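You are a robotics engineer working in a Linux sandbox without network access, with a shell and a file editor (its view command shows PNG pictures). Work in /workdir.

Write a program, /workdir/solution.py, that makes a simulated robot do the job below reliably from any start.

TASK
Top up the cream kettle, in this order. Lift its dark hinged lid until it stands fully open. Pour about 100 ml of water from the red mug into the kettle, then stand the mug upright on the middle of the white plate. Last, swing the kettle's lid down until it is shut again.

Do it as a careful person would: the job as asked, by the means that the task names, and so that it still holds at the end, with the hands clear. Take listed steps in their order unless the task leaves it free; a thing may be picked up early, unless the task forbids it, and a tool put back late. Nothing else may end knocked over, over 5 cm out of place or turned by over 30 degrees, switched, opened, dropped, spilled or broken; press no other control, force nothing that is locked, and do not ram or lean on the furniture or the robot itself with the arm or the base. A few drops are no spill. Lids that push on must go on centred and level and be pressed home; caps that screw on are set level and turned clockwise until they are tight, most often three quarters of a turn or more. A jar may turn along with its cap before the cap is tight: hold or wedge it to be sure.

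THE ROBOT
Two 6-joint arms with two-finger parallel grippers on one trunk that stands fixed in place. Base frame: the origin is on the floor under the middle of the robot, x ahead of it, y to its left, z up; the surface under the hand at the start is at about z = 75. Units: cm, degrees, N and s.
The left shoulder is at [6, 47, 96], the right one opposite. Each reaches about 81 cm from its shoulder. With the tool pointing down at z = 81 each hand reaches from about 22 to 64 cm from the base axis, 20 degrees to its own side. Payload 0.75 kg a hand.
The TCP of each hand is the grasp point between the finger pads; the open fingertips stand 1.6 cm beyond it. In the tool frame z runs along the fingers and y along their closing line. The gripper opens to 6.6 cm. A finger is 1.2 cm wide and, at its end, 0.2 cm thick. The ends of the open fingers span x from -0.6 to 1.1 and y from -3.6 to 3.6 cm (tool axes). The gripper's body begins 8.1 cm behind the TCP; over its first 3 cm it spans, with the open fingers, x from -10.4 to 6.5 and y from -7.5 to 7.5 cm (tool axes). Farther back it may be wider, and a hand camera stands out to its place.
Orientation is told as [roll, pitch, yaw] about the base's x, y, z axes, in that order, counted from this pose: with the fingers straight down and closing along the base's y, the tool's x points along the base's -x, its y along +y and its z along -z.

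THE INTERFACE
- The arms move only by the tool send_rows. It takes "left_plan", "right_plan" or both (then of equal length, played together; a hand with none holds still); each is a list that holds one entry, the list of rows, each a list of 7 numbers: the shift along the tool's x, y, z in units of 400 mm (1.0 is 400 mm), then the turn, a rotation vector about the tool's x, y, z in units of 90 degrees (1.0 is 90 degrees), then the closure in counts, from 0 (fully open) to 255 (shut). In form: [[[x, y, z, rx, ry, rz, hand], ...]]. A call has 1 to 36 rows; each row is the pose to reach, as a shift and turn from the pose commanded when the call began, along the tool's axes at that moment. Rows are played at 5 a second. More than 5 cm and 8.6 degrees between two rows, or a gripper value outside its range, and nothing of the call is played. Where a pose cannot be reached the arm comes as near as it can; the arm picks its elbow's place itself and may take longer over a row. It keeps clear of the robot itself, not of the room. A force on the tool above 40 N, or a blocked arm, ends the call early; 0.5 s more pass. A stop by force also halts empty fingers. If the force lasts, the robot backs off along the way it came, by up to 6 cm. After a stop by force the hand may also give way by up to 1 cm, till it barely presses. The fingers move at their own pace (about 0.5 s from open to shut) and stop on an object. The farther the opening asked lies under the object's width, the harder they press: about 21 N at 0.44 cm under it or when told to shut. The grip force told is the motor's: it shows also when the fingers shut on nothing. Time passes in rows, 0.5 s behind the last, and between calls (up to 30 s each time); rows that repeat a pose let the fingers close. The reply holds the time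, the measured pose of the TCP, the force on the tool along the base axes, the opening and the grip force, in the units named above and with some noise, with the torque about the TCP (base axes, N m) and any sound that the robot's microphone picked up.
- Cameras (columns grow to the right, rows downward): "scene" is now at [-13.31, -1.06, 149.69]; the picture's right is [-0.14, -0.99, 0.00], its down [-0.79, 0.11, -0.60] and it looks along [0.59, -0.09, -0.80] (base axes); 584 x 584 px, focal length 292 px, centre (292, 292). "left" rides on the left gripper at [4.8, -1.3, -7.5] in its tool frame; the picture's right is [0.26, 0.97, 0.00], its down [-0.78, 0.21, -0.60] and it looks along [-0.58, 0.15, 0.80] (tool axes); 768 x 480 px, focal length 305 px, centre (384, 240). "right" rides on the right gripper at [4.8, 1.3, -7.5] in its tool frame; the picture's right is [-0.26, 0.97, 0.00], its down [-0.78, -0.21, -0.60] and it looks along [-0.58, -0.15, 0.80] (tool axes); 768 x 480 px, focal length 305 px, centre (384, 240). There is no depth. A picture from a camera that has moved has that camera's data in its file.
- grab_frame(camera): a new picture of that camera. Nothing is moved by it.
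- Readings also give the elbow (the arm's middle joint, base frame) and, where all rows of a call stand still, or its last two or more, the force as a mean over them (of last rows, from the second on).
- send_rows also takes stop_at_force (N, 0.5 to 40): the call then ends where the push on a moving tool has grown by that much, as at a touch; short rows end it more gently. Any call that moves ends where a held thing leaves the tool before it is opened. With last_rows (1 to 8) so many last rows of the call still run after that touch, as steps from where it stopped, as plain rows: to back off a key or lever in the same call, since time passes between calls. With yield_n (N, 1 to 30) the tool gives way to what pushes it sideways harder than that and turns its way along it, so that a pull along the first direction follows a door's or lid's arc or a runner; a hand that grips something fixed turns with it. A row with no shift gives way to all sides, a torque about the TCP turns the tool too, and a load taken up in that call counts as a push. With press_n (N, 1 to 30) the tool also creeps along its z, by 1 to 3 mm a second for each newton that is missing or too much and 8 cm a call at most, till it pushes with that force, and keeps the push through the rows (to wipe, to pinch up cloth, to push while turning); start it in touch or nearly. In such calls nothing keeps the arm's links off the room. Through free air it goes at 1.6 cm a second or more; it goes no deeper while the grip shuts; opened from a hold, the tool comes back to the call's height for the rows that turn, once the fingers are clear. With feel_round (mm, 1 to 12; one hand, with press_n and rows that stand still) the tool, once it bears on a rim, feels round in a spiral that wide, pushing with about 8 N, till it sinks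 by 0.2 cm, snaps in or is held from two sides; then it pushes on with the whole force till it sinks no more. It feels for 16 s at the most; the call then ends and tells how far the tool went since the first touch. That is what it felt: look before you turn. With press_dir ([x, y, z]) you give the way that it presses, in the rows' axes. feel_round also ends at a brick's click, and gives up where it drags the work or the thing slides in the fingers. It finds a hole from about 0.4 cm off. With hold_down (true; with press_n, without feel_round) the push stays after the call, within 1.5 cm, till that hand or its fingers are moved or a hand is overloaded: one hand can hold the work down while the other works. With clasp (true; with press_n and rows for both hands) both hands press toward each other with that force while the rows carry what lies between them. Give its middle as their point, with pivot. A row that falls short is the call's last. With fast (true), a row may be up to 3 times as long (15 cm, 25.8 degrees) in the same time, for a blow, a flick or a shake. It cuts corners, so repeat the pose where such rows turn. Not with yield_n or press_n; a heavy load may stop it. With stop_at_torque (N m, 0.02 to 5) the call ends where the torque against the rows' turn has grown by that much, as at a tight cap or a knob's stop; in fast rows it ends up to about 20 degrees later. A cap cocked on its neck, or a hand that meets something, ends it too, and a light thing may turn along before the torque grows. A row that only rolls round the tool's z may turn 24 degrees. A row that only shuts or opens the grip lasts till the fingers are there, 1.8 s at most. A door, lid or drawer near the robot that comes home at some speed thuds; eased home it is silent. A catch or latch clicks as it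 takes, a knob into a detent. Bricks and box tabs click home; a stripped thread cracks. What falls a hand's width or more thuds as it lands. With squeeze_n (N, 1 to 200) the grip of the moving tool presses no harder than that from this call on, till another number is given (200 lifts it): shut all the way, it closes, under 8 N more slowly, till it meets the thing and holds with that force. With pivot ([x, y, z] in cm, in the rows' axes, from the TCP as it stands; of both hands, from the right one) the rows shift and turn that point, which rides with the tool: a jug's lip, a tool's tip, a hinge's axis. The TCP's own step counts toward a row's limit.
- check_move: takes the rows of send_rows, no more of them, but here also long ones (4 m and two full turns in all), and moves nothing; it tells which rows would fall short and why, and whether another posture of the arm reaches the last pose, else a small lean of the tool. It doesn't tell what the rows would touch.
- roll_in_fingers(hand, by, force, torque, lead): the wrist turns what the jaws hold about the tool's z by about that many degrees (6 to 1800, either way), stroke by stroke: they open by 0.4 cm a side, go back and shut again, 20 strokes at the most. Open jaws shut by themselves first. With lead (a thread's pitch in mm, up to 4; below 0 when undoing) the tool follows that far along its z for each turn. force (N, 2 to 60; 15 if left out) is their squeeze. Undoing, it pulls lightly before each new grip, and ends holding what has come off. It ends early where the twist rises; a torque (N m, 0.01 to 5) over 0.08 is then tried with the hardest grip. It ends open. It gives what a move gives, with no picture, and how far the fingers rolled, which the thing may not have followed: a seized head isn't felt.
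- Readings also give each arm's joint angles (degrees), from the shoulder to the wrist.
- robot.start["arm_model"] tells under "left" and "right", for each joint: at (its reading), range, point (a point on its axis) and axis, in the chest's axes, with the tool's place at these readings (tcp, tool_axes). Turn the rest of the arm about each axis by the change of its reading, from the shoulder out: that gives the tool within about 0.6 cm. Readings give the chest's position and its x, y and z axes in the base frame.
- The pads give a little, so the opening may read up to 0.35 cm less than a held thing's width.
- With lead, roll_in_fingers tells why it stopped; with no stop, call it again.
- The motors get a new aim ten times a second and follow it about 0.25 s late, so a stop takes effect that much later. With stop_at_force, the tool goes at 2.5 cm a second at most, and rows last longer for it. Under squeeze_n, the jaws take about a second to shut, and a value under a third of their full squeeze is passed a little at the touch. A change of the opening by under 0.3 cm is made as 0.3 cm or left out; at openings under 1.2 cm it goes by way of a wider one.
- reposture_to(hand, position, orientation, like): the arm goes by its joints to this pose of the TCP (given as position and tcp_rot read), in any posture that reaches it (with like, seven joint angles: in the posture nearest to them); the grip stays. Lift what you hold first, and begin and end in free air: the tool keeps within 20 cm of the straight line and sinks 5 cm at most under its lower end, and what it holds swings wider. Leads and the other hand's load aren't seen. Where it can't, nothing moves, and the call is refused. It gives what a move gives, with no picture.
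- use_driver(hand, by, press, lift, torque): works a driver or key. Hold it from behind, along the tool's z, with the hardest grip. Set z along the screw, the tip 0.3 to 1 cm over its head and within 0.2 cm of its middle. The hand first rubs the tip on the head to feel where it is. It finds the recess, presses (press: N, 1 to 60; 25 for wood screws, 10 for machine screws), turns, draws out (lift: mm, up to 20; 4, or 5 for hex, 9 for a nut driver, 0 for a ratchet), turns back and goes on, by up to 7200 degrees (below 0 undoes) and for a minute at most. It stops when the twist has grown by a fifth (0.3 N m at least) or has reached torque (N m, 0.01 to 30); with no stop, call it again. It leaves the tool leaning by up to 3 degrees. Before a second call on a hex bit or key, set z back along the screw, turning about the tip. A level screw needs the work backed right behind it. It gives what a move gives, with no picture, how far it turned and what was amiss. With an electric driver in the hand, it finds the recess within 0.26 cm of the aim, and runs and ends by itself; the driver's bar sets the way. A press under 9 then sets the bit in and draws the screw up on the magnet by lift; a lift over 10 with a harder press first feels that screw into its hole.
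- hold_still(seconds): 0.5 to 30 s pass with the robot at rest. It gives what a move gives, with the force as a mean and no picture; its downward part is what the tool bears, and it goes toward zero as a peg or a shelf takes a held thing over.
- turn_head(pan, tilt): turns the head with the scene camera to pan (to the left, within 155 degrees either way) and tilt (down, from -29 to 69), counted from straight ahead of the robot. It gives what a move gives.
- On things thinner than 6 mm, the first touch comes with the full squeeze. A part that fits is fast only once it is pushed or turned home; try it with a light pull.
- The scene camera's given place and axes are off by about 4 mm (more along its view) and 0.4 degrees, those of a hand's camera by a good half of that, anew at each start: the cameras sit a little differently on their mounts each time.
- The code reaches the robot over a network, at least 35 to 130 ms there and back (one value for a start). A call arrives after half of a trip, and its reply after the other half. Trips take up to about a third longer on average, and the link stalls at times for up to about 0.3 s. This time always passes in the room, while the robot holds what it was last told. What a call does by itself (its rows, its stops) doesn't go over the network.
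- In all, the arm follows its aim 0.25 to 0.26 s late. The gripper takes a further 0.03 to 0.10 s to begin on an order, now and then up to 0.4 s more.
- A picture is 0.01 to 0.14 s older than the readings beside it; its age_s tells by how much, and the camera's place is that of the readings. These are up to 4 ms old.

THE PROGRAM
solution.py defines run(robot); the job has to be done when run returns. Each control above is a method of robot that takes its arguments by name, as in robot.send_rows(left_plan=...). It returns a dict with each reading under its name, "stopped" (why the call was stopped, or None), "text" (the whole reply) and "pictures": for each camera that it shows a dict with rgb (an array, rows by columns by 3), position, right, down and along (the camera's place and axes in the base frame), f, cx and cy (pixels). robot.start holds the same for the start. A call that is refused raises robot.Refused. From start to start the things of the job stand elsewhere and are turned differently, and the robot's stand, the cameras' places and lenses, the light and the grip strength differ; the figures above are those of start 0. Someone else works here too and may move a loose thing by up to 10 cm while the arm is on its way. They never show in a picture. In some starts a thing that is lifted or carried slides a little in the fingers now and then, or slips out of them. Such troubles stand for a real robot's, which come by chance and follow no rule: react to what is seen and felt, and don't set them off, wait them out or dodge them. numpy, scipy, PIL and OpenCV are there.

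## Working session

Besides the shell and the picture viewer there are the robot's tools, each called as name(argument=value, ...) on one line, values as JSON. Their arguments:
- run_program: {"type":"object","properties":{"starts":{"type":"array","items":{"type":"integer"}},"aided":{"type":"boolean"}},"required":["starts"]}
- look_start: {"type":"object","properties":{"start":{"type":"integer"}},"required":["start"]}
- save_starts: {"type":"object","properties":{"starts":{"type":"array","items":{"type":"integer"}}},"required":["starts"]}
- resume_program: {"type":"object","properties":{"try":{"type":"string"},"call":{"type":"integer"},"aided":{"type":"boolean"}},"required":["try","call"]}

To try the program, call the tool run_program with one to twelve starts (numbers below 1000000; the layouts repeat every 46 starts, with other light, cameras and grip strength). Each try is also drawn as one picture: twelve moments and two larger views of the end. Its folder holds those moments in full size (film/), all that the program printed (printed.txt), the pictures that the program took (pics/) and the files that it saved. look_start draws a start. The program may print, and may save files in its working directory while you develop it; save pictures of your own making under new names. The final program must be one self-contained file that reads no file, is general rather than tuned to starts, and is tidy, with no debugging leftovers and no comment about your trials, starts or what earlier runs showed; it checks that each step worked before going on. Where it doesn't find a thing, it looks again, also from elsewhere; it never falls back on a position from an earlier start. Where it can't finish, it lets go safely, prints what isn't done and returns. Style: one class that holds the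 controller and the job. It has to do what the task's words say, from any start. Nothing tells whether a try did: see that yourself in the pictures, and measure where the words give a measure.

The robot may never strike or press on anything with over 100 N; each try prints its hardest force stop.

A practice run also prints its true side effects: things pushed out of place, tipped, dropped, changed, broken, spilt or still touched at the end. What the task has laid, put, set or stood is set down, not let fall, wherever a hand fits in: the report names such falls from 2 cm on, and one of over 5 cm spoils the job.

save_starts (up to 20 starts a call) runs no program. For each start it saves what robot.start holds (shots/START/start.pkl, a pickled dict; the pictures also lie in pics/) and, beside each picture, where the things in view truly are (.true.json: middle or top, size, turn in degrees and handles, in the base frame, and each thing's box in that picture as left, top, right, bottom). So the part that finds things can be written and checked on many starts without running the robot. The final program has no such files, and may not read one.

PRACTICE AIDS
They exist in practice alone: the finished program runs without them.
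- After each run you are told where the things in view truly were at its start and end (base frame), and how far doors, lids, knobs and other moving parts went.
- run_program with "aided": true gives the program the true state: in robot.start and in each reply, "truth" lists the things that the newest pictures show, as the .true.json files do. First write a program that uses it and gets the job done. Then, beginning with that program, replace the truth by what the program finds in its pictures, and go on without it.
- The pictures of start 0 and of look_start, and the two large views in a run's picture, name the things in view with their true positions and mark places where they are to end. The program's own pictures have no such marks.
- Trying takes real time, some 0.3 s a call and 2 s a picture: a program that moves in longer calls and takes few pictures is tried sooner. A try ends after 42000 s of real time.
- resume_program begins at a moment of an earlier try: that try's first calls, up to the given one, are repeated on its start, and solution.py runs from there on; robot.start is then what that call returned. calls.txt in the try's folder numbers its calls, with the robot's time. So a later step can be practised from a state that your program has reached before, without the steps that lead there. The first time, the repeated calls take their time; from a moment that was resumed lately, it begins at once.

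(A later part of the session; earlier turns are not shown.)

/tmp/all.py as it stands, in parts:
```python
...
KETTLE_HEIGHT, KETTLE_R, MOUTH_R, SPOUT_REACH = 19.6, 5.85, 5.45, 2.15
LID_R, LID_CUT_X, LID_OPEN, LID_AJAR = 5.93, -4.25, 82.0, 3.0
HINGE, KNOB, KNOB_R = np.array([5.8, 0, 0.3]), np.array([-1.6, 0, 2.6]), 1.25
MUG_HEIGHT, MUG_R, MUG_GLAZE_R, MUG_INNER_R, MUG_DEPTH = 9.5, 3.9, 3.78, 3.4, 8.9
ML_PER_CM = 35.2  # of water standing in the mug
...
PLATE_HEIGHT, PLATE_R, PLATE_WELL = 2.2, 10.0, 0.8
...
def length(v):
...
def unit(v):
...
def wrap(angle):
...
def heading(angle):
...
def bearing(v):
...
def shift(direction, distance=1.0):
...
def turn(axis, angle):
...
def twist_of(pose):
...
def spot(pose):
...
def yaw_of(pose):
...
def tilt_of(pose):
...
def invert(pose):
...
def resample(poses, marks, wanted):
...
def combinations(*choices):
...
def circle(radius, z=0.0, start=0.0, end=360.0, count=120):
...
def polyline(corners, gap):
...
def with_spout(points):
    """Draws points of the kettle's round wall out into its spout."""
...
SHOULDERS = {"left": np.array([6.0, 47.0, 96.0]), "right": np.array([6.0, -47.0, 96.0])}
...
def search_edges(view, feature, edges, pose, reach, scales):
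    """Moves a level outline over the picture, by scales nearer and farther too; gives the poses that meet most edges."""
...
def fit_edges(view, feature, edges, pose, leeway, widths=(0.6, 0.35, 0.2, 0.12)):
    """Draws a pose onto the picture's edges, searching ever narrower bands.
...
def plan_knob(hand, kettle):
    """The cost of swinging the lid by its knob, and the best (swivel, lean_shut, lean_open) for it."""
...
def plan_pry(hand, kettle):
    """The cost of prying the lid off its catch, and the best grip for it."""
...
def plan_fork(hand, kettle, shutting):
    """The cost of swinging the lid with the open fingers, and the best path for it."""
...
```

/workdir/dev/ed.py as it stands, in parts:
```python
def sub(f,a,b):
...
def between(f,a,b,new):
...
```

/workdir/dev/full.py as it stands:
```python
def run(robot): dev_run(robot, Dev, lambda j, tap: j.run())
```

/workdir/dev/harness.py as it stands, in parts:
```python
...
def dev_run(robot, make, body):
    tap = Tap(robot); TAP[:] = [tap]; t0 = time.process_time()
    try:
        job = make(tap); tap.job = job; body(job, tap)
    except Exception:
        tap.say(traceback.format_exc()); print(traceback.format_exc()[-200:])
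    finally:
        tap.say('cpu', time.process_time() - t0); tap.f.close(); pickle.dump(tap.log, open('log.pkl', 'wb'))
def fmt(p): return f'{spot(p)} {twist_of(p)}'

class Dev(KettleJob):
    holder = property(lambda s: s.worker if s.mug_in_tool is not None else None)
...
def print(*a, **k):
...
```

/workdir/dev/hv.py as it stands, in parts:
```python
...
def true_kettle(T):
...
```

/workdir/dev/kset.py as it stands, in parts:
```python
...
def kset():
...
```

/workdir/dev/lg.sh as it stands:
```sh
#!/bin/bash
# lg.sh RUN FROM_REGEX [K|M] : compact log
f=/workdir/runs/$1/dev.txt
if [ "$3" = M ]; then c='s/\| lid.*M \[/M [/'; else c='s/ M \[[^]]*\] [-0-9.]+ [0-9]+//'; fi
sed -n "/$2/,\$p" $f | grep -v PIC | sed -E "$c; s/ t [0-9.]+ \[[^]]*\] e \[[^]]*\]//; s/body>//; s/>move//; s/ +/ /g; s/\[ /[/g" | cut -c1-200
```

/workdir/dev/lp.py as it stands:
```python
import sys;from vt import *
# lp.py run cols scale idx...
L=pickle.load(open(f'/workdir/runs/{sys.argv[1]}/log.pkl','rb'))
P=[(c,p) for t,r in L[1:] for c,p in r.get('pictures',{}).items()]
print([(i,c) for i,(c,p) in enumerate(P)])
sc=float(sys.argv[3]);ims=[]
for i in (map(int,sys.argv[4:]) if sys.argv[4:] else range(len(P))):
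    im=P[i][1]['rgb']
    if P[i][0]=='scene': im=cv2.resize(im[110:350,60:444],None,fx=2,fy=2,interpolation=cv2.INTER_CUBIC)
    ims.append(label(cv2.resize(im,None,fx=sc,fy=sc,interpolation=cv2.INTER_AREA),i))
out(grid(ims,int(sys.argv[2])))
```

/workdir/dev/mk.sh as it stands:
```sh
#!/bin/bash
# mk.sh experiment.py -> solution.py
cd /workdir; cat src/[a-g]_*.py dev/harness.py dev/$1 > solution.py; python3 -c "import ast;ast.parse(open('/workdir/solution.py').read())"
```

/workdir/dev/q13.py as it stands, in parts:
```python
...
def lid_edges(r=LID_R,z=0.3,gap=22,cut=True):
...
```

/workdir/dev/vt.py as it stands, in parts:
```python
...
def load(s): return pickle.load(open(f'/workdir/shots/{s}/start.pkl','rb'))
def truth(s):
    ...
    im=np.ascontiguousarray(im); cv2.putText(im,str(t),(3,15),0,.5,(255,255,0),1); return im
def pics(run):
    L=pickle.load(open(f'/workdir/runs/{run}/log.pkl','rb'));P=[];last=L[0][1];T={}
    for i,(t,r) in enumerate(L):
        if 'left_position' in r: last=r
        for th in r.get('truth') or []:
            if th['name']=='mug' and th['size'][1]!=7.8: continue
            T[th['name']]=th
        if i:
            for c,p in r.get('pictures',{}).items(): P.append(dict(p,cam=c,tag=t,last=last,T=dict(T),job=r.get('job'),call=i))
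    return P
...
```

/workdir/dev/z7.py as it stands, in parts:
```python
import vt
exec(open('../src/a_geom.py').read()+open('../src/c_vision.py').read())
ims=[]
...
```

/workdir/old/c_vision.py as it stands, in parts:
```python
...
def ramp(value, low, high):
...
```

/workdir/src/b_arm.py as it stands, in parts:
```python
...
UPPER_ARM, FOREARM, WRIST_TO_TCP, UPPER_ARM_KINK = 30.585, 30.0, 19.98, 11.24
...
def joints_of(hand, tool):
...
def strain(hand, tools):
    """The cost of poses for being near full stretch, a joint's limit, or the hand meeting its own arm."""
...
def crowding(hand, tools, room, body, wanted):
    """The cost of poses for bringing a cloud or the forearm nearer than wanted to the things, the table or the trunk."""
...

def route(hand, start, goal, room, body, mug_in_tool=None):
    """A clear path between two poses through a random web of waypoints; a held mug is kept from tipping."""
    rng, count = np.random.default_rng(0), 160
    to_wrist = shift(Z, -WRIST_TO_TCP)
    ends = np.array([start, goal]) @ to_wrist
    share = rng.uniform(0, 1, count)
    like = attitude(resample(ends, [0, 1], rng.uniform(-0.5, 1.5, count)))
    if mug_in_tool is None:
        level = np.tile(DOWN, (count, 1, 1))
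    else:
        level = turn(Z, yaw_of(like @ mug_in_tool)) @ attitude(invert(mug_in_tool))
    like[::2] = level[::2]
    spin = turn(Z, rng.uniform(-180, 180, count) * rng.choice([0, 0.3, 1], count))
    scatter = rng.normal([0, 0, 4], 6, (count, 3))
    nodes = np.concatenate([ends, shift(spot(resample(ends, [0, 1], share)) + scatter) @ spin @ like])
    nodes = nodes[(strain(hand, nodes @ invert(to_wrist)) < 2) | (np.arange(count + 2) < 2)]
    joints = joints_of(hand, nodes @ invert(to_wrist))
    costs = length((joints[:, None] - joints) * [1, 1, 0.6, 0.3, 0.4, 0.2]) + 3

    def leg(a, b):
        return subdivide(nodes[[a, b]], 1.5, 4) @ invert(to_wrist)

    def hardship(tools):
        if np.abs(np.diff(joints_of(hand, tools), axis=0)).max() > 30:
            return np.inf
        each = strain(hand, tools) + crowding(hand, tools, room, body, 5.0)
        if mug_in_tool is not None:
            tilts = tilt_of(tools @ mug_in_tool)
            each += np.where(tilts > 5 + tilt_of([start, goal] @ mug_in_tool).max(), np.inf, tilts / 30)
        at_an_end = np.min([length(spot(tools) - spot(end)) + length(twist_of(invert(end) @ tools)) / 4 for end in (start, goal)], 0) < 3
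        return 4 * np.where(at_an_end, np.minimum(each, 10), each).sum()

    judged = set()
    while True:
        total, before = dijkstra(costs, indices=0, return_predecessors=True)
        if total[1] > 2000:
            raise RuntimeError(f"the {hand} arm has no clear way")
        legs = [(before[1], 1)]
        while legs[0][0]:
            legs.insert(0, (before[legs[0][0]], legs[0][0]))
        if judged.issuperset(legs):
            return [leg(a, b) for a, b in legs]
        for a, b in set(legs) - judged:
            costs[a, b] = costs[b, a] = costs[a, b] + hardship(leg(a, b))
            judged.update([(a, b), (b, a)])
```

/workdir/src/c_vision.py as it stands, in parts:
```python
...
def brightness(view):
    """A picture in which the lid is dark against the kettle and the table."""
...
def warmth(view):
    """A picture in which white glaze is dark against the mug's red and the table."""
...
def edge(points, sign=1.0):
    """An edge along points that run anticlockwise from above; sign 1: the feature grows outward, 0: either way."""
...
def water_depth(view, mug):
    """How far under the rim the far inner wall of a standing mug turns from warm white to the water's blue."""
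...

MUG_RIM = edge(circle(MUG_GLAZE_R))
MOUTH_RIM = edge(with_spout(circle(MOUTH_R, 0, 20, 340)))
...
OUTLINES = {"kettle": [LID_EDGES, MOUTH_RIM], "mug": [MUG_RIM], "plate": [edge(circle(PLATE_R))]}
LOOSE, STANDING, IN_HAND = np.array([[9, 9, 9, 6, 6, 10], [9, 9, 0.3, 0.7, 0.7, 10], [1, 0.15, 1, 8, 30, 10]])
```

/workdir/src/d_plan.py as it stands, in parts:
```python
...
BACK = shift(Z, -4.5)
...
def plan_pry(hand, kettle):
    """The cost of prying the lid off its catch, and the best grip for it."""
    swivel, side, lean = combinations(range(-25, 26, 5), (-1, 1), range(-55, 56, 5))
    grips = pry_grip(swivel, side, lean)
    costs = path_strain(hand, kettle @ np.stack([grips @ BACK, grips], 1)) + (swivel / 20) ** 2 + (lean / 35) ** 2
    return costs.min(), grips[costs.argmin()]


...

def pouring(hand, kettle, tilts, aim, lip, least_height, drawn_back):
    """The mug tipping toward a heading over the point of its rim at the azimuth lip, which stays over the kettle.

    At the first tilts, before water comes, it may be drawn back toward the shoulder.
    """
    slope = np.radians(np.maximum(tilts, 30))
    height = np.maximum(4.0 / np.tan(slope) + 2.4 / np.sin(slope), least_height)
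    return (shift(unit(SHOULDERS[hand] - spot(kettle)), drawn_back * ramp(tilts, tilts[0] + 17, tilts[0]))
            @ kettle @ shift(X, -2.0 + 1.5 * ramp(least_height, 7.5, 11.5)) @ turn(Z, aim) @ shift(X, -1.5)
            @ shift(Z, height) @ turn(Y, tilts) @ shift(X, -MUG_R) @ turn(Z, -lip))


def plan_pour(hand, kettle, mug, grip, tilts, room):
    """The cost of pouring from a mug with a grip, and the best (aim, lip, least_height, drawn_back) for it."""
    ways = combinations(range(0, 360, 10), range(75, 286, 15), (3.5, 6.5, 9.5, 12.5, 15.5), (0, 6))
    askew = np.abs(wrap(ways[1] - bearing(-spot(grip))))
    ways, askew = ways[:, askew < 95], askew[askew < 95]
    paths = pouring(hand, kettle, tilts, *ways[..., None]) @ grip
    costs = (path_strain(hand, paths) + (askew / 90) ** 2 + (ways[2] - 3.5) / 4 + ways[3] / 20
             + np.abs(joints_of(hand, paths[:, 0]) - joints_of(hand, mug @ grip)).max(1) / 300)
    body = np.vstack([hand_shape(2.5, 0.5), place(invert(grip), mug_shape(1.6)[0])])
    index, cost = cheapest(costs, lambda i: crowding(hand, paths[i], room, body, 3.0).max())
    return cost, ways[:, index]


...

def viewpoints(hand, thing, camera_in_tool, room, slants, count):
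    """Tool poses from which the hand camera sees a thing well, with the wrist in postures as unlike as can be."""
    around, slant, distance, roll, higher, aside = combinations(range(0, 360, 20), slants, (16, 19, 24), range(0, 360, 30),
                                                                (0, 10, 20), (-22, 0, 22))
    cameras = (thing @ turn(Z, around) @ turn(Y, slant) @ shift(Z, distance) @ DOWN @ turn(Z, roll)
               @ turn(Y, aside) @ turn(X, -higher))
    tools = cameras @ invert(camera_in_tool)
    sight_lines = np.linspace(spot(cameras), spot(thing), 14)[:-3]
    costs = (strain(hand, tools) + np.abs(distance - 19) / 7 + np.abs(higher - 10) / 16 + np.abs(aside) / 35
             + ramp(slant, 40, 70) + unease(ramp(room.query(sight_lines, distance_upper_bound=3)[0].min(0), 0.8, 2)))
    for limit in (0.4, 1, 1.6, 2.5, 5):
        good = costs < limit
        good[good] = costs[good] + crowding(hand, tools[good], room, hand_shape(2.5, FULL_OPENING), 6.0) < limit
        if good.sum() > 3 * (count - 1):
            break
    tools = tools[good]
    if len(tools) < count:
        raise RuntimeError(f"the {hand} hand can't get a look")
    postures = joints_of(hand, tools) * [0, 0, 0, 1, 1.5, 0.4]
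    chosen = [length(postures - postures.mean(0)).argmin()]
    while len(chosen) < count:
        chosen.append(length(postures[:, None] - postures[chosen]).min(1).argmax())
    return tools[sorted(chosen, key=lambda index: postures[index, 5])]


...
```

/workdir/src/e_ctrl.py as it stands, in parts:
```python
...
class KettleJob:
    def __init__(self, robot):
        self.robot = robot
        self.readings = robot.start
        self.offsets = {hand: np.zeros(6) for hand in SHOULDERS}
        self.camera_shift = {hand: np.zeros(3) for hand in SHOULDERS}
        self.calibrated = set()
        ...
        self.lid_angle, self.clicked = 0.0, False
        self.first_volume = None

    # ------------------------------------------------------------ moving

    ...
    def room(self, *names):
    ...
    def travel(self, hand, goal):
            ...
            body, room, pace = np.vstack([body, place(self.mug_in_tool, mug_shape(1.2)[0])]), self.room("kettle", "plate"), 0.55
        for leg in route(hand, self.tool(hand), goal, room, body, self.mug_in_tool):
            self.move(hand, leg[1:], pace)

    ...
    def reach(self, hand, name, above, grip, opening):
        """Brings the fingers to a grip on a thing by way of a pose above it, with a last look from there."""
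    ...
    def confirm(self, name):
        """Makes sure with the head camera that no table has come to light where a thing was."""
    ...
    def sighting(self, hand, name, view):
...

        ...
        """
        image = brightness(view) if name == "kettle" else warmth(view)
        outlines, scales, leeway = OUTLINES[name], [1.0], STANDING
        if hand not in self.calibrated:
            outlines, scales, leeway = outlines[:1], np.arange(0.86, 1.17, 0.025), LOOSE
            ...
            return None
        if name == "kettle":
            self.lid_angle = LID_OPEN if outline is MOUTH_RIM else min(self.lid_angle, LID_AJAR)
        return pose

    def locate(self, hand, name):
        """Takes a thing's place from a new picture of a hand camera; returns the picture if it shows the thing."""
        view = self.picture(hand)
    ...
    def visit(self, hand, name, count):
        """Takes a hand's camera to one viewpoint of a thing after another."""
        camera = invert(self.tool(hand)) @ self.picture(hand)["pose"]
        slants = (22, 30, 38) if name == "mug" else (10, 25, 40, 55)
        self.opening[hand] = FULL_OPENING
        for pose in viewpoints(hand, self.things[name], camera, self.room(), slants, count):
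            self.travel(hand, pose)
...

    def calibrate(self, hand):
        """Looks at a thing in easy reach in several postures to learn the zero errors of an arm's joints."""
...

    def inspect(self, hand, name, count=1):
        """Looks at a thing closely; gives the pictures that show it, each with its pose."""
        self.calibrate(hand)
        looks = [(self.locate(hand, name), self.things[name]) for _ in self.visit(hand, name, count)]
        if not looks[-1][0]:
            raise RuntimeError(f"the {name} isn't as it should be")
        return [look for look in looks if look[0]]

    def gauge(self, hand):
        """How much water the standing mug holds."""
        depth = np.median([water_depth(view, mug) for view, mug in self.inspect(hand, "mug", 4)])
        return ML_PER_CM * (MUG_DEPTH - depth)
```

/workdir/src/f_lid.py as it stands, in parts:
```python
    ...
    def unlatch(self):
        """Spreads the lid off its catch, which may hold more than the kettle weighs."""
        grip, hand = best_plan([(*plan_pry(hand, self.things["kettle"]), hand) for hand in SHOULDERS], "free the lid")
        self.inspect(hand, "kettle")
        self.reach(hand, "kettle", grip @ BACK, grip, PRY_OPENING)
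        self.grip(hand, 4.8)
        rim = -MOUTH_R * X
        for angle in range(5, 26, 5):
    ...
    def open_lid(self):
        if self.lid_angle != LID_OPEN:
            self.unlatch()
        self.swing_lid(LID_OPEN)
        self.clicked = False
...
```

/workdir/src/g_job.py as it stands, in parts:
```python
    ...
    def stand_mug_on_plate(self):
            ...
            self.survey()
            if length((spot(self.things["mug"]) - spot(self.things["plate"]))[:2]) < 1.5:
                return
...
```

```bash
cd /workdir; dev/lg.sh 022_start2 "plan press" | head -50; echo; grep -E "^(1[0-9]|2[0-9]|3[0-9])[0-9] " runs/022_start2/dev.txt | grep -v PIC | tail -3 | cut -c1-200
```

```text
292 swing_lid>swing_by_knob>move l t 845.7 [53.  12.3 97.2] e [-0.   0.7 -0.1] F [-21  19   2] w 2.11 | lid -0.0 K [51.6,16.2,85.0] 113.0 1 M [29.7,-33.8,80.2] -119.0 0 {'heard': 'click'}
293 swing_by_knob>let_go>grip l t 847.9 [52.8 11.8 97. ] e [-0.2  0.2 -0.3] F [ 2 -3 10] w 4.55 | lid -0.0 K [51.5,16.4,84.8] 113.0 0 M [29.7,-33.8,80.2] -119.0 0 
294 swing_by_knob>let_go>move l t 849.8 [ 52.   12.8 100. ] e [-0.   0.3 -1.4] F [-2  1 -9] w 4.59 | lid -0.0 K [51.5,16.4,84.8] 113.0 0 M [29.7,-33.8,80.2] -119.0 0 
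```

```bash
cd /workdir; for r in 022_start21 022_start31; do echo "## $r"; grep -n -B7 -A4 "held thing" runs/$r/dev.txt | grep -v PIC | sed -E 's/ M \[[^]]*\] [-0-9.]+ [0-9]+//; s/ +/ /g' | cut -c1-220; grep "plan swing" runs/$r/dev.txt; done
```

```text
## 022_start21
92-71 reach>settle>move l t 200.6 [56.7 5.8 98.6] e [-0.2 0.4 -0.6] F [-18 13 -3] w 4.61 | lid 2.9 K [57.2,7.5,84.8] 96.0 0 
93-72 reach>settle>move l t 201.7 [56.7 5.7 98.5] e [-0.1 0.4 -0.7] F [ 20 -12 0] w 4.61 | lid 2.9 K [57.2,7.5,84.8] 96.0 0 
94-73 reach>settle>move l t 202.9 [56.5 6. 99. ] e [-0.4 0.6 -0.2] F [ 7 -6 -5] w 4.61 | lid 2.9 K [57.2,7.5,84.8] 96.0 0 
95-74 reach>settle>move l t 204.5 [57.8 4.1 97.9] e [-0.3 0.5 0.3] F [-20 14 -3] w 4.61 | lid 2.9 K [57.2,7.5,84.8] 96.0 0 
96-75 reach>settle>move l t 205.4 [57.8 4. 98. ] e [-0.2 0.4 0.4] F [-15 10 -5] w 4.61 | lid 2.9 K [57.2,7.5,84.8] 96.0 0 
97-76 reach>settle>move l t 206.4 [58.1 4.1 98.1] e [0. 0.5 0.6] F [ 13 -10 3] w 4.61 | lid 2.9 K [57.2,7.5,84.8] 96.0 0 
98-77 swing_by_knob>pinch>grip l t 208.5 [58.1 4.1 98.1] e [0.1 0.5 0.6] F [12 -6 2] w 2.19 | lid 2.9 K [57.2,7.5,84.8] 96.0 0 
99:78 swing_lid>swing_by_knob>move l t 213.5 [ 58.1 10.4 103.4] e [ 1. -2.4 1.7] F [ 1 -1 -1] w 0.0 | lid 2.9 K [57.2,7.4,84.8] 96.0 0 {'stopped': 'stopped in row 20 (left hand): the held thing left the tool; the command
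100:== PRINT trouble: the left arm was stopped: stopped in row 20 (left hand): the held thing left the tool; the commanded pose is now the measured one
101-79 come_clear>let_go>grip l t 215.7 [ 58.1 10.4 103.3] e [0.2 0.6 1.9] F [-8 3 -2] w 4.61 | lid 2.9 K [57.2,7.4,84.8] 96.0 0 
102-80 come_clear>let_go>move l t 217.4 [ 56.6 14.6 103.8] e [0.3 0.7 2. ] F [19 -7 -4] w 4.61 | lid 2.9 K [57.2,7.4,84.8] 96.0 0 
103-81 park>travel>move l t 221.9 [ 50.1 31.2 118.8] e [-1.1 0.6 1.8] F [-1 -1 -8] w 4.61 | lid 2.9 K [57.2,7.4,84.8] 96.0 0 
104-82 park>travel>move l t 229.5 [ 33.2 56. 116.2] e [-1.3 -0.3 1.2] F [-2 -2 -9] w 4.61 | lid 2.9 K [57.2,7.4,84.8] 96.0 0 
== plan swing the lid 1.2 [30. 50. 20.] left swing_by_knob
== plan swing the lid 1.2 [30. 50. 20.] left swing_by_knob
== plan swing the lid 1.2 [30. 50. 20.] left swing_by_knob
## 022_start31
259-== confirm kettle [0.07 0.07]
260-199 reach>settle>move l t 605.4 [ 54.3 21.2 104. ] e [1.1 1.8 0.7] F [25 -1 -3] w 4.6 | lid 81.9 K [49.3,14.6,84.8] 23.0 0 
261-200 reach>settle>move l t 606.4 [ 54.1 21.1 104.6] e [0.9 1.7 1.4] F [24 -2 -3] w 4.6 | lid 81.9 K [49.3,14.6,84.8] 23.0 0 
262-201 reach>settle>move l t 608.0 [ 53.6 18.7 104.5] e [1. 1.9 1.5] F [22 -2 -2] w 4.6 | lid 81.1 K [49.3,14.6,84.8] 23.0 0 
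263-202 reach>settle>move l t 609.0 [ 53.5 18.4 104.5] e [1. 1.6 1.4] F [-11 4 -4] w 4.6 | lid 79.5 K [49.3,14.6,84.8] 23.0 0 
264-203 reach>settle>move l t 610.0 [ 53.6 18.7 104. ] e [1. 1.9 1. ] F [-11 0 3] w 4.6 | lid 80.7 K [49.3,14.6,84.8] 23.0 0 
265-204 swing_by_knob>pinch>grip l t 612.4 [ 53.6 18.9 103.8] e [1.1 2.1 0.8] F [-12 4 1] w 1.67 | lid 82.0 K [49.4,14.6,84.8] 23.0 0 
266:205 swing_lid>swing_by_knob>move l t 616.6 [ 50.2 16.7 103.7] e [5.9 4.2 5.6] F [-1 0 2] w 0.0 | lid 49.4 K [50.4,14.1,84.8] 16.0 0 {'stopped': 'stopped in row 18 (left hand): the held thing left the tool; the comman
267:== PRINT trouble: the left arm was stopped: stopped in row 18 (left hand): the held thing left the tool; the commanded pose is now the measured one
268-206 come_clear>let_go>grip l t 618.8 [ 50.2 16.7 103.7] e [0.7 1.2 1.1] F [ 2 -1 3] w 4.59 | lid 2.8 K [50.4,14.1,84.8] 16.0 0 
269-207 come_clear>let_go>move l t 620.6 [ 51.5 20.6 105.7] e [0.5 1.6 0.7] F [-26 3 -4] w 4.59 | lid 2.8 K [50.4,14.1,84.8] 16.0 0 
270-208 park>travel>move l t 623.4 [ 52.9 23.8 112.2] e [0.6 1.6 1.2] F [22 -2 5] w 4.59 | lid 2.8 K [50.4,14.1,84.8] 16.0 0 
271-209 park>travel>move l t 628.5 [ 33.9 56.7 115. ] e [-0.7 0.4 0. ] F [ 2 -1 -8] w 4.59 | lid 2.8 K [50.4,14.1,84.8] 16.0 0 
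== plan swing the lid 1.3 [280. -10. -50.] left swing_by_knob
== plan swing the lid 1.4 [270. -10. -50.] left swing_by_knob
== plan swing the lid 14.5 left swing_by_fork
== plan swing the lid 14.5 left swing_by_fork
== plan swing the lid 14.5 left swing_by_fork
== plan swing the lid 14.5 left swing_by_fork
== plan swing the lid 14.5 left swing_by_fork
```

```bash
cd /workdir/dev; cat t7.py; cat > t11.py <<'E'
from hv import *
rng=np.random.default_rng(1)
for s in range(36):
    k=true_kettle(vt.truth(s));rel=wrap(yaw_of(k)-bearing(spot(k)-SHOULDERS['left']))
    ks=[k]+[shift(np.r_[rng.uniform(-1,1,2),0])@k@turn(Z,rng.uniform(-9,9)) for _ in range(3)]
    pry=[[plan_pry(h,q)[0] for h in SHOULDERS] for q in ks]
    kn=[min(min(plan_knob(h,q)[0],plan_fork(h,q,False)[0]) for h in SHOULDERS) for q in ks]
    print(s,spot(k)[:2].round(),'d %.0f rel %.0f'%(length(spot(k)-SHOULDERS['left']),rel),'pry',np.min(pry,1).round(1),'LR'[np.argmin(pry[0])],'swing',np.round(kn,1))
E
python3 t11.py; grep -E "^==" ../runs/022_start10/dev.txt | head -3
```

```text
from hv import *
print(tilt_keeping(143),tilt_keeping(43))
for s in map(int,sys.argv[1:]) if sys.argv[1:] else range(36):
    T=vt.truth(s);K=true_kettle(T);d=spot(K)-SHOULDERS['left'];o=f'{s} d%.0f rel%.0f'%(length(d),wrap(yaw_of(K)-bearing(d)))
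    T['mug']=[t for t in __import__('json').load(open(f'/workdir/shots/{s}/pics/000_scene.true.json'))['things']+[T['mug']] if t['name']=='mug' and t['size'][1]==7.8 or t is T['mug']][0]
    o+=' knob %.1f fork %.1f %.1f press %.1f'%(plan_knob('left',K)[0],plan_fork('left',K,0)[0],plan_fork('left',K,1)[0],plan_press('left',K)[0])
    room=cKDTree(place(K,kettle_shape(.8,82)[0]));M=true_mug(T);t0=time.time()
    tilts=np.array([30,47,58,69,80.])
    for h in SHOULDERS:
        G,c=rim_grips(h,M,room);i,cost=cheapest(c,lambda i:plan_pour(h,K,M,G[i],tilts,room)[0])
        o+=f' | {h[0]} pick {c.min():.1f} {c[i]:.1f} all {cost:.1f}'+(f' {plan_pour(h,K,M,G[i],tilts,room)[1]}' if cost<25 else '')
    print(o,'%.0fs'%(time.time()-t0),flush=True)
0 [42. 14.] d 49 rel 99 pry [0.  0.  0.1 0.1] R swing [0.  0.1 0.  0. ]
1 [45. 11.] d 53 rel 12 pry [0. 0. 0. 0.] L swing [2.5 2.5 2.5 2.5]
2 [53. 14.] d 57 rel 148 pry [2.6 2.3 2.8 3.5] R swing [0.2 0.2 0.2 0.4]
3 [52. 11.] d 59 rel -176 pry [3.7 4.2 3.6 7.1] R swing [0.4 0.4 0.4 0.4]
4 [60. 24.] d 59 rel 107 pry [1.  0.8 1.1 1.3] L swing [0.3 0.2 0.2 0.3]
5 [47.  4.] d 60 rel 145 pry [0.1 0.1 0.1 0.1] R swing [0.4 0.4 0.4 0.4]
6 [54. 29.] d 52 rel 120 pry [0.7 1.  0.6 0.8] L swing [0. 0. 0. 0.]
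7 [53. 19.] d 55 rel 140 pry [2.2 1.9 2.6 2.4] L swing [0.2 0.2 0.2 0.2]
8 [46.  8.] d 56 rel -106 pry [0.6 0.6 0.3 0.5] L swing [0.1 0.1 0.2 0.1]
9 [50. 18.] d 52 rel 141 pry [1.9 1.5 2.6 1.6] L swing [0.  0.  0.2 0. ]
10 [62. 19.] d 63 rel -146 pry [8.8 inf 5.5 7.9] L swing [0.8 0.8 0.6 0.6]
11 [50. 24.] d 50 rel 22 pry [0. 0. 0. 0.] L swing [2.5 2.5 2.5 2.5]
12 [39. 14.] d 47 rel 142 pry [0.1 0.1 0.1 0.1] R swing [0. 0. 0. 0.]
13 [45. 13.] d 52 rel 137 pry [0.4 0.4 0.6 0.3] R swing [0. 0. 0. 0.]
14 [53. 26.] d 52 rel 108 pry [0.4 0.3 0.4 0.6] L swing [0. 0. 0. 0.]
15 [38. 10.] d 49 rel 131 pry [0. 0. 0. 0.] R swing [0. 0. 0. 0.]
16 [56. 22.] d 56 rel -75 pry [0.  0.1 0.1 0.1] L swing [1.  0.5 0.4 0.5]
17 [48. 14.] d 53 rel 117 pry [0.8 1.  0.6 1.2] L swing [0.  0.1 0.  0.1]
18 [54. 10.] d 61 rel 152 pry [2.  2.2 2.2 2.4] R swing [0.4 0.4 0.4 0.4]
19 [46. 15.] d 52 rel -116 pry [0.6 0.6 0.9 0.7] L swing [0. 0. 0. 0.]
20 [49.  9.] d 58 rel 107 pry [0.  0.  0.  0.1] R swing [0.2 0.4 0.5 0.3]
21 [57.  5.] d 67 rel 135 pry [1.  1.1 0.8 0.9] R swing [1.2 1.  0.8 1.2]
22 [47.  9.] d 55 rel 112 pry [0. 0. 0. 0.] R swing [0.1 0.1 0.1 0.1]
23 [48. 19.] d 50 rel 124 pry [0.8 0.5 0.6 0.8] L swing [0. 0. 0. 0.]
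24 [54. 21.] d 55 rel -96 pry [0.2 0.2 0.1 0.4] L swing [0.2 0.2 0.4 0.1]
25 [54. 29.] d 52 rel -37 pry [0. 0. 0. 0.] L swing [2.5 2.5 2.5 2.5]
26 [59. 28.] d 57 rel -73 pry [0.  0.  0.1 0.1] L swing [1.  1.  0.4 0.5]
27 [46. 21.] d 48 rel 30 pry [0. 0. 0. 0.] L swing [2.5 2.5 2.5 2.5]
28 [55. 35.] d 50 rel 1 pry [0. 0. 0. 0.] L swing [2.5 2.5 2.5 2.5]
29 [53. 18.] d 55 rel -127 pry [1.5 2.2 2.  1.7] L swing [0.1 0.2 0.1 0.1]
30 [56. 27.] d 54 rel 125 pry [1.1 1.  0.8 0.8] L swing [0.1 0.1 0.1 0.1]
31 [47. 14.] d 53 rel 62 pry [0. 0. 0. 0.] L swing [1.4 2.5 2.5 1. ]
32 [46. 36.] d 42 rel -160 pry [1.3 1.7 0.7 1.6] L swing [0.2 0.3 0.  0.2]
33 [48. 14.] d 53 rel -39 pry [0. 0. 0. 0.] L swing [2.5 2.5 2.5 2.5]
34 [54. 23.] d 54 rel -159 pry [3.6 3.2 3.3 4. ] L swing [0.1 0.2 0.1 0.1]
35 [49. 11.] d 56 rel 20 pry [0. 0. 0. 0.] L swing [2.5 2.5 2.5 2.5]
== survey lid 0.0 kettle [63.  19.4 94.6] -172 q0.75 mug [40.  -3.1 84.5] 168 q0.80 plate [ 34.5 -22.6  77.2] 0 q0.97
== PRINT trouble: no arm reaches well enough to free the lid
== survey lid 0.0 kettle [63.  19.6 94.6] -172 q0.73 mug [39.9 -3.1 84.5] 178 q0.84 plate [ 34.5 -22.6  77.2] 0 q0.97
```

```bash
cd /workdir/dev; cat ed.py; python3 - <<'E'
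from ed import *
between('src/d_plan.py','def pouring(hand','def plan_pour(','''def pouring(hand, kettle, tilts, aim, lip, least_height, drawn_back):
    """The mug tipping toward a heading over the point of its rim at the azimuth lip, which stays over the kettle.

    The stream falls straight, but the first trickle clings to the mug and flies off backward, so the lip goes past
    the mouth's middle. At the first tilts, before water comes, it stays back and may be drawn toward the shoulder.
    """
    slope, high, dry = np.radians(np.maximum(tilts, 30)), ramp(least_height, 6.5, 12.5), ramp(tilts, tilts[0] + 17, tilts[0])
    past_middle, off_lid = 0.6 + 0.6 * high - 3 * dry, (2 - 1.5 * high) * np.sin(np.radians(aim))
    height = np.maximum((MOUTH_R + past_middle) / np.tan(slope) + 2.4 / np.sin(slope), least_height)
    return (shift(unit(SHOULDERS[hand] - spot(kettle)), drawn_back * dry) @ kettle @ turn(Z, aim) @ shift(X, past_middle)
            @ shift(Y, off_lid) @ shift(Z, height) @ turn(Y, tilts) @ shift(X, -MUG_R) @ turn(Z, -lip))


''')
sub('src/d_plan.py','combinations(range(-25, 26, 5), (-1, 1), range(-55, 56, 5))','combinations(range(-30, 31, 5), (-1, 1), range(-65, 66, 5))')
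sub('src/d_plan.py','(swivel / 20) ** 2 + (lean / 35) ** 2','(swivel / 20) ** 2 + (lean / 35) ** 2 + (lean / 55) ** 8')
# outline
between('src/c_vision.py','MUG_RIM = edge','LOOSE, STANDING','''def lid_edges(eye):
    """The shut lid's edges as they show from a place in the kettle's frame; its near side is dark down to the rim."""
    sides = np.vstack([edge(circle(LID_R, 0.3, start, start + 110, 50)) for start in (22, -132)])
    sides[np.sum((eye - sides[:, :3])[:, :2] * sides[:, :2], 1) > 0, 2] = 0
    front = np.vstack([edge(with_spout(circle(MOUTH_R, 0, 148, 214, 36))),
                       edge(polyline([(LID_CUT_X, 3.6, 0.4), (LID_CUT_X, -3.6, 0.4)], 0.2), 0)])
    edges = np.vstack([sides, front[eye[0] - front[:, 0] < 0.9 * eye[2]]])
    return edges[length(np.cross(KNOB - eye, unit(edges[:, :3] - eye))) > KNOB_R]


MUG_RIM, PLATE_RIM = edge(circle(MUG_GLAZE_R)), edge(circle(PLATE_R))
MOUTH_RIM = edge(with_spout(circle(MOUTH_R, 0, 20, 340)))
''')
sub('src/e_ctrl.py','''        image = brightness(view) if name == "kettle" else warmth(view)
        outlines, scales, leeway = OUTLINES[name], [1.0], STANDING
''','''        if name == "kettle":
            image, outlines = brightness(view), [lid_edges(spot(invert(self.things[name]) @ view["pose"])), MOUTH_RIM]
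        else:
            image, outlines = warmth(view), [MUG_RIM if name == "mug" else PLATE_RIM]
        scales, leeway = [1.0], STANDING
''')
between('src/e_ctrl.py','    def inspect(self','    def gauge(','''    def inspect(self, hand, name):
        """Locates a thing from close by, and from other sides if the first look doesn't show it."""
        self.calibrate(hand)
        for count in (1, 3):
            if any(self.locate(hand, name) for _ in self.visit(hand, name, count)):
                return
            self.confirm(name)
        raise RuntimeError(f"the {name} isn't as it should be")

''')
sub('src/e_ctrl.py','''        depth = np.median([water_depth(view, mug) for view, mug in self.inspect(hand, "mug", 4)])
        return ML_PER_CM * (MUG_DEPTH - depth)
''','''        self.calibrate(hand)
        views = (self.locate(hand, "mug") for _ in self.visit(hand, "mug", 4))
        depths = [water_depth(view, self.things["mug"]) for view in views if view]
        if len(depths) < 3:
            raise RuntimeError("can't see into the mug")
        return ML_PER_CM * (MUG_DEPTH - np.median(depths))
''')
sub('src/f_lid.py','''        self.inspect(hand, "kettle")
        self.reach(hand, "kettle", grip @ BACK''','''        self.inspect(hand, "kettle")
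        if self.lid_angle == LID_OPEN:
            return
        self.reach(hand, "kettle", grip @ BACK''')
sub('src/f_lid.py','''        if self.lid_angle != LID_OPEN:
            self.unlatch()
''','''        self.unlatch()
''')
sub('src/g_job.py','[:2]) < 1.5:','[:2]) < 2.0:')
between('src/b_arm.py','def route(','    share = rng','''def route(hand, start, goal, room, body, rng, mug_in_tool=None):
    """A clear path between two poses through a random web of waypoints; a held mug is kept from tipping.

    However crowded the start is, the hand may leave it by backing out or rising straight up.
    """
    count, to_wrist = 160, shift(Z, -WRIST_TO_TCP)
    ends, exits = np.array([[start, goal], [start @ shift(Z, -8), shift(Z, 8) @ start]]) @ to_wrist
''')
sub('src/b_arm.py','''    nodes = np.concatenate([ends, shift(spot(resample(ends, [0, 1], share)) + scatter) @ spin @ like])
    nodes = nodes[(strain(hand, nodes @ invert(to_wrist)) < 2) | (np.arange(count + 2) < 2)]
''','''    web = shift(spot(resample(ends, [0, 1], share)) + scatter) @ spin @ like
    nodes = np.concatenate([ends, exits, web[strain(hand, web @ invert(to_wrist)) < 2]])
''')
between('src/b_arm.py','    def hardship(tools):','    judged = set()','''    def hardship(a, b):
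        tools = leg(a, b)
        if np.abs(np.diff(joints_of(hand, tools), axis=0)).max() > 30:
            return np.inf
        each = crowding(hand, tools, room, body, 5.0)
        if a == 0 and b in (2, 3):
            each = np.minimum(each, 10)
        each += strain(hand, tools)
        if mug_in_tool is not None:
            tilts = tilt_of(tools @ mug_in_tool)
            each += np.where(tilts > 5 + tilt_of([start, goal] @ mug_in_tool).max(), np.inf, tilts / 30)
        at_an_end = np.min([length(spot(tools) - spot(end)) + length(twist_of(invert(end) @ tools)) / 4 for end in (start, goal)], 0) < 3
        return 4 * np.where(at_an_end, np.minimum(each, 10), each).sum()

''')
sub('src/b_arm.py','hardship(leg(a, b))','hardship(a, b)')
sub('src/e_ctrl.py','goal, room, body, self.mug_in_tool)','goal, room, body, self.rng, self.mug_in_tool)')
sub('src/e_ctrl.py','''        self.first_volume = None
''','''        self.first_volume = None
        self.rng = np.random.default_rng(0)
''')
E
grep -n "LID_EDGES\|OUTLINES" ../src/*.py; cat t9.py | head -20
```

```text
def sub(f,a,b):
    f='/workdir/'+f;s=open(f).read(); assert s.count(a)==1,(f,a,s.count(a)); open(f,'w').write(s.replace(a,b))
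def between(f,a,b,new):
    f='/workdir/'+f;s=open(f).read(); i=s.index(a); j=len(s) if b is None else s.index(b,i+1); open(f,'w').write(s[:i]+new+s[j:])
from hv import *
S=vt.load(0);cam={}
for h in SHOULDERS:
    p=S['pictures'][h];P=np.eye(4);P[:3]=np.column_stack([p[k] for k in ('right','down','along','position')]);cam[h]=invert(toolof({'last':S},h))@P
if __name__=='__main__':
  for s in (2,3,4,5,7,8,10,12,13,15,18,20,21,22,29,34):
    K=true_kettle(vt.truth(s));room=cKDTree(place(K,kettle_shape(.8,82)[0]));o=[]
    for h in SHOULDERS:
        around,slant,roll=combinations(range(0,360,15),(10,25,40,55),range(0,360,30))
        cams=K@turn(Z,around)@turn(Y,slant)@shift(Z,19)@DOWN@turn(Z,roll)@turn(X,-10);tools=cams@invert(cam[h])
        ok=strain(h,tools)<.5
        if ok.any(): ok[ok]=crowding(h,tools[ok],room,hand_shape(2.,6.6),6.)<.1
        sight=np.linspace(spot(cams),spot(K),20)[:-3];gap=room.query(sight)[0].min(0)
        o.append(f'{h[0]} {ok.sum()} clear {(ok&(gap>1)).sum()} {(ok&(gap>2)).sum()} {sorted(set(slant[ok&(gap>1)].astype(int).tolist()))}')
    print(s,*o)
```

```bash
cd /workdir/dev; grep -c "lid_edges\|self.rng" ../src/*.py; python3 - <<'E'
from ed import *
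sub('dev/harness.py',"tap.f.close(); pickle.dump(tap.log, open('log.pkl', 'wb'))","""tap.f.close()
        P = [p for _, r in tap.log for p in (r.get('pictures') or {}).values()]
        for i in range(0, len(P), 30): pickle.dump([p.pop('rgb') for p in P[i:i + 30]], open('rgb%02d.pkl' % (i // 30), 'wb'))
        pickle.dump(tap.log, open('log.pkl', 'wb'))""")
sub('dev/vt.py',"def pics(run):\n    L=pickle.load(open(f'/workdir/runs/{run}/log.pkl','rb'));","""def log(run):
    import glob
    L=pickle.load(open(f'/workdir/runs/{run}/log.pkl','rb'));R=[a for f in sorted(glob.glob(f'/workdir/runs/{run}/rgb*.pkl')) for a in pickle.load(open(f,'rb'))]
    for p,a in zip([p for _,r in L for p in (r.get('pictures') or {}).values()],R): p['rgb']=a
    return L
def pics(run):
    L=log(run);""")
sub('dev/lp.py',"L=pickle.load(open(f'/workdir/runs/{sys.argv[1]}/log.pkl','rb'))","L=log(sys.argv[1])")
E
cat > q14.py <<'E'
from kset import *
S=kset();rng=np.random.default_rng(0);o=[]
def best(s,E,k): 
    f=brightness(s);return max((fit_edges(s,f,E,r,STANDING) for r in search_edges(s,f,E,k,5.,[1.])),key=lambda x:x[1])
for s in S:
    k=shift(np.r_[rng.uniform(-1,1,2),0])@s['k']@turn(Z,rng.uniform(-7,7))
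    pl,a=best(s,lid_edges(spot(invert(k)@s['pose'])),k);pm,b=best(s,MOUTH_RIM,k)
    far=shift(heading(rng.uniform(0,360)),9.5)@k
    c=max(best(s,E,far)[1] for E in (lid_edges(spot(invert(far)@s['pose'])),MOUTH_RIM))
    pose=pm if s['lid']>70 else pl
    o.append((s['lid'],a,b,c,length(spot(pose)-spot(s['k'])),wrap(yaw_of(pose)-yaw_of(s['k']))))
    good,bad=(b,a) if s['lid']>70 else (a,b)
    if good<.62 or bad>good-.15 or c>.5 or abs(o[-1][-1])>6: print(s['run'],s['i'],s['c'].round(),np.round(o[-1],2))
o=np.array(o);print(np.percentile(o,[0,5,50,95,100],axis=0))
E
python3 q14.py
```

```text
../src/a_geom.py:0
../src/b_arm.py:0
../src/c_vision.py:1
../src/d_plan.py:0
../src/e_ctrl.py:3
../src/f_lid.py:0
../src/g_job.py:0
016_start33 3 [-12.  -5.  15.] [-0.    0.71  0.58  0.16  0.76 -0.98]
017_start33 3 [-12.  -5.  15.] [-0.    0.73  0.59  0.32  0.72 -0.75]
017_start4 2 [11.  0. 14.] [-0.    0.99  0.43  0.15  0.56  7.03]
017_start4 8 [-11.   5.  12.] [-0.    0.52  0.37  0.24  0.74 -4.3 ]
018_start4 7 [ 4.  7. 16.] [-0.    0.85  0.46  0.52  0.6  -3.26]
022_start34 4 [12. -1. 15.] [-0.    0.87  0.44  0.52  0.51 -4.29]
[[ 0.    0.52  0.3   0.13  0.38 -5.49]
 [-0.    0.66  0.35  0.17  0.47 -4.29]
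 [ 0.    0.84  0.44  0.3   0.72 -0.73]
 [ 2.9   1.    0.54  0.45  1.71  4.89]
 [ 2.9   1.04  0.61  0.52  1.8   7.03]]
```

```bash
cd /workdir/dev; sed -i '/tilt_keeping/d' t7.py; sed -i 's/np.array(\[30,47,58,69,80.\])/pouring_tilts(150,45)/' t7.py; (python3 t7.py $(seq 0 17) > /tmp/a.txt & python3 t7.py $(seq 18 35) > /tmp/b.txt; wait); cat /tmp/a.txt /tmp/b.txt | sed -E 's/ knob.*press [0-9.]+//; s/ +/ /g; s/\. / /g'
```

```text
0 d49 rel99 | l pick 0.2 0.5 all 1.5 [ 80 150 3.5 0 ] | r pick 0.0 0.9 all inf 6s
1 d53 rel12 | l pick 1.8 1.9 all 2.3 [280 225 3.5 0 ] | r pick 0.0 0.9 all 5.9 [290 180 12.5 6 ] 3s
2 d57 rel148 | l pick 0.2 0.9 all 3.2 [330 105 12.5 0 ] | r pick 0.0 inf all inf 10s
3 d59 rel-176 | l pick inf inf all inf | r pick 0.0 5.2 all inf 1s
4 d59 rel107 | l pick 1.0 1.5 all 7.2 [ 40 285 15.5 6 ] | r pick 0.0 39.0 all inf 2s
5 d60 rel145 | l pick 0.9 0.9 all 4.0 [ 80 195 12.5 0 ] | r pick 0.0 0.9 all 1.6 [ 70 285 3.5 6 ] 5s
6 d52 rel120 | l pick 0.0 0.2 all 1.7 [ 60 240 6.5 6 ] | r pick 0.0 7.1 all inf 28s
7 d55 rel140 | l pick 0.0 0.2 all 2.7 [350 285 9.5 6 ] | r pick 0.0 0.9 all inf 12s
8 d56 rel-106 | l pick 4.8 4.8 all 12.1 [350 75 9.5 6 ] | r pick 0.0 0.9 all 9.6 [340 75 12.5 6 ] 2s
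9 d52 rel141 | l pick 0.3 0.3 all 2.7 [310 255 12.5 0 ] | r pick 0.0 1.3 all inf 5s
10 d63 rel-146 | l pick 0.2 0.9 all 4.2 [20 75 12.5 6 ] | r pick 0.0 1.1 all inf 2s
11 d50 rel22 | l pick 0.0 0.0 all 0.8 [ 90 270 3.5 0 ] | r pick 0.4 inf all inf 24s
12 d47 rel142 | l pick 0.9 1.0 all 2.2 [ 80 165 3.5 0 ] | r pick 0.0 1.0 all 2.3 [ 90 165 3.5 6 ] 4s
13 d52 rel137 | l pick 0.0 0.2 all 2.2 [ 70 240 9.5 0 ] | r pick 0.0 5.0 all 12.0 [100 165 6.5 6 ] 20s
14 d52 rel108 | l pick 0.0 0.2 all 1.5 [ 70 270 3.5 6 ] | r pick 0.2 0.9 all inf 18s
15 d49 rel131 | l pick inf inf all inf | r pick 0.0 1.0 all 2.0 [ 90 285 3.5 6 ] 4s
16 d56 rel-75 | l pick 0.9 0.9 all 1.8 [310 90 3.5 0 ] | r pick 0.0 0.9 all inf 2s
17 d53 rel117 | l pick 0.0 0.2 all 2.1 [ 60 120 6.5 6 ] | r pick 0.0 0.9 all inf 9s
18 d61 rel152 | l pick inf inf all inf | r pick 0.0 0.9 all inf 2s
19 d52 rel-116 | l pick 0.9 1.0 all 2.6 [270 210 6.5 0 ] | r pick 0.0 46.3 all inf 5s
20 d58 rel107 | l pick 0.9 0.9 all 2.8 [ 90 195 6.5 0 ] | r pick 0.0 inf all inf 7s
21 d67 rel135 | l pick 0.2 0.9 all 5.6 [350 270 12.5 6 ] | r pick 0.0 0.9 all inf 2s
22 d55 rel112 | l pick 0.9 0.9 all 2.8 [340 75 9.5 0 ] | r pick 0.0 0.9 all 7.4 [100 285 3.5 6 ] 5s
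23 d50 rel124 | l pick 0.0 0.2 all 1.6 [ 90 195 3.5 0 ] | r pick 0.0 0.9 all inf 21s
24 d55 rel-96 | l pick 0.0 0.7 all 1.8 [270 195 3.5 0 ] | r pick 0.0 inf all inf 17s
25 d52 rel-37 | l pick 0.9 0.9 all 1.4 [310 75 3.5 0 ] | r pick 0.9 inf all inf 0s
26 d57 rel-73 | l pick 0.0 0.2 all 1.2 [290 90 3.5 6 ] | r pick 0.6 inf all inf 12s
27 d48 rel30 | l pick 0.1 0.2 all 0.5 [ 80 240 3.5 0 ] | r pick 0.0 0.9 all inf 5s
28 d50 rel1 | l pick 0.0 0.0 all 0.4 [ 90 270 3.5 0 ] | r pick 0.9 0.9 all inf 4s
29 d55 rel-127 | l pick 0.0 0.1 all 2.8 [330 180 9.5 6 ] | r pick 0.0 0.9 all inf 11s
30 d54 rel125 | l pick 0.0 0.2 all 2.4 [ 60 255 6.5 6 ] | r pick 0.0 inf all inf 21s
31 d53 rel62 | l pick inf inf all inf | r pick 0.0 0.9 all inf 2s
32 d42 rel-160 | l pick 0.0 0.0 all 0.5 [270 210 3.5 0 ] | r pick 0.0 0.9 all inf 10s
33 d53 rel-39 | l pick 2.8 2.8 all 4.7 [270 210 3.5 6 ] | r pick 0.0 5.5 all inf 2s
34 d54 rel-159 | l pick 0.1 0.2 all 2.1 [ 70 270 9.5 0 ] | r pick 0.0 inf all inf 17s
35 d56 rel20 | l pick inf inf all inf | r pick 0.0 0.9 all inf 2s
```

```bash
cd /workdir/dev; python3 - <<'E'
from ed import *
sub('src/d_plan.py','''def viewpoints(hand, thing, camera_in_tool, room, slants, count):
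    """Tool poses from which the hand camera sees a thing well, with the wrist in postures as unlike as can be."""
''','''def viewpoints(hand, name, thing, camera_in_tool, room, count):
    """Tool poses from which the hand camera sees a thing well, with the wrist in postures as unlike as can be."""
    slants = (22, 30, 38) if name == "mug" else (10, 25, 40, 55)
''')
sub('src/d_plan.py','''    for limit in (0.4, 1, 1.6, 2.5, 5):''','''    if name == "kettle":  # from over the handle, the knob hides the spout
        costs += 0.5 * ramp(slant * np.cos(np.radians(around)), 20, 35)
    for limit in (0.4, 1, 1.6, 2.5, 5):''')
sub('src/e_ctrl.py','''        slants = (22, 30, 38) if name == "mug" else (10, 25, 40, 55)
''','')
sub('src/e_ctrl.py','viewpoints(hand, self.things[name], camera, self.room(), slants, count)','viewpoints(hand, name, self.things[name], camera, self.room(), count)')
E
./mk.sh full.py
```

```text
(no output)
```

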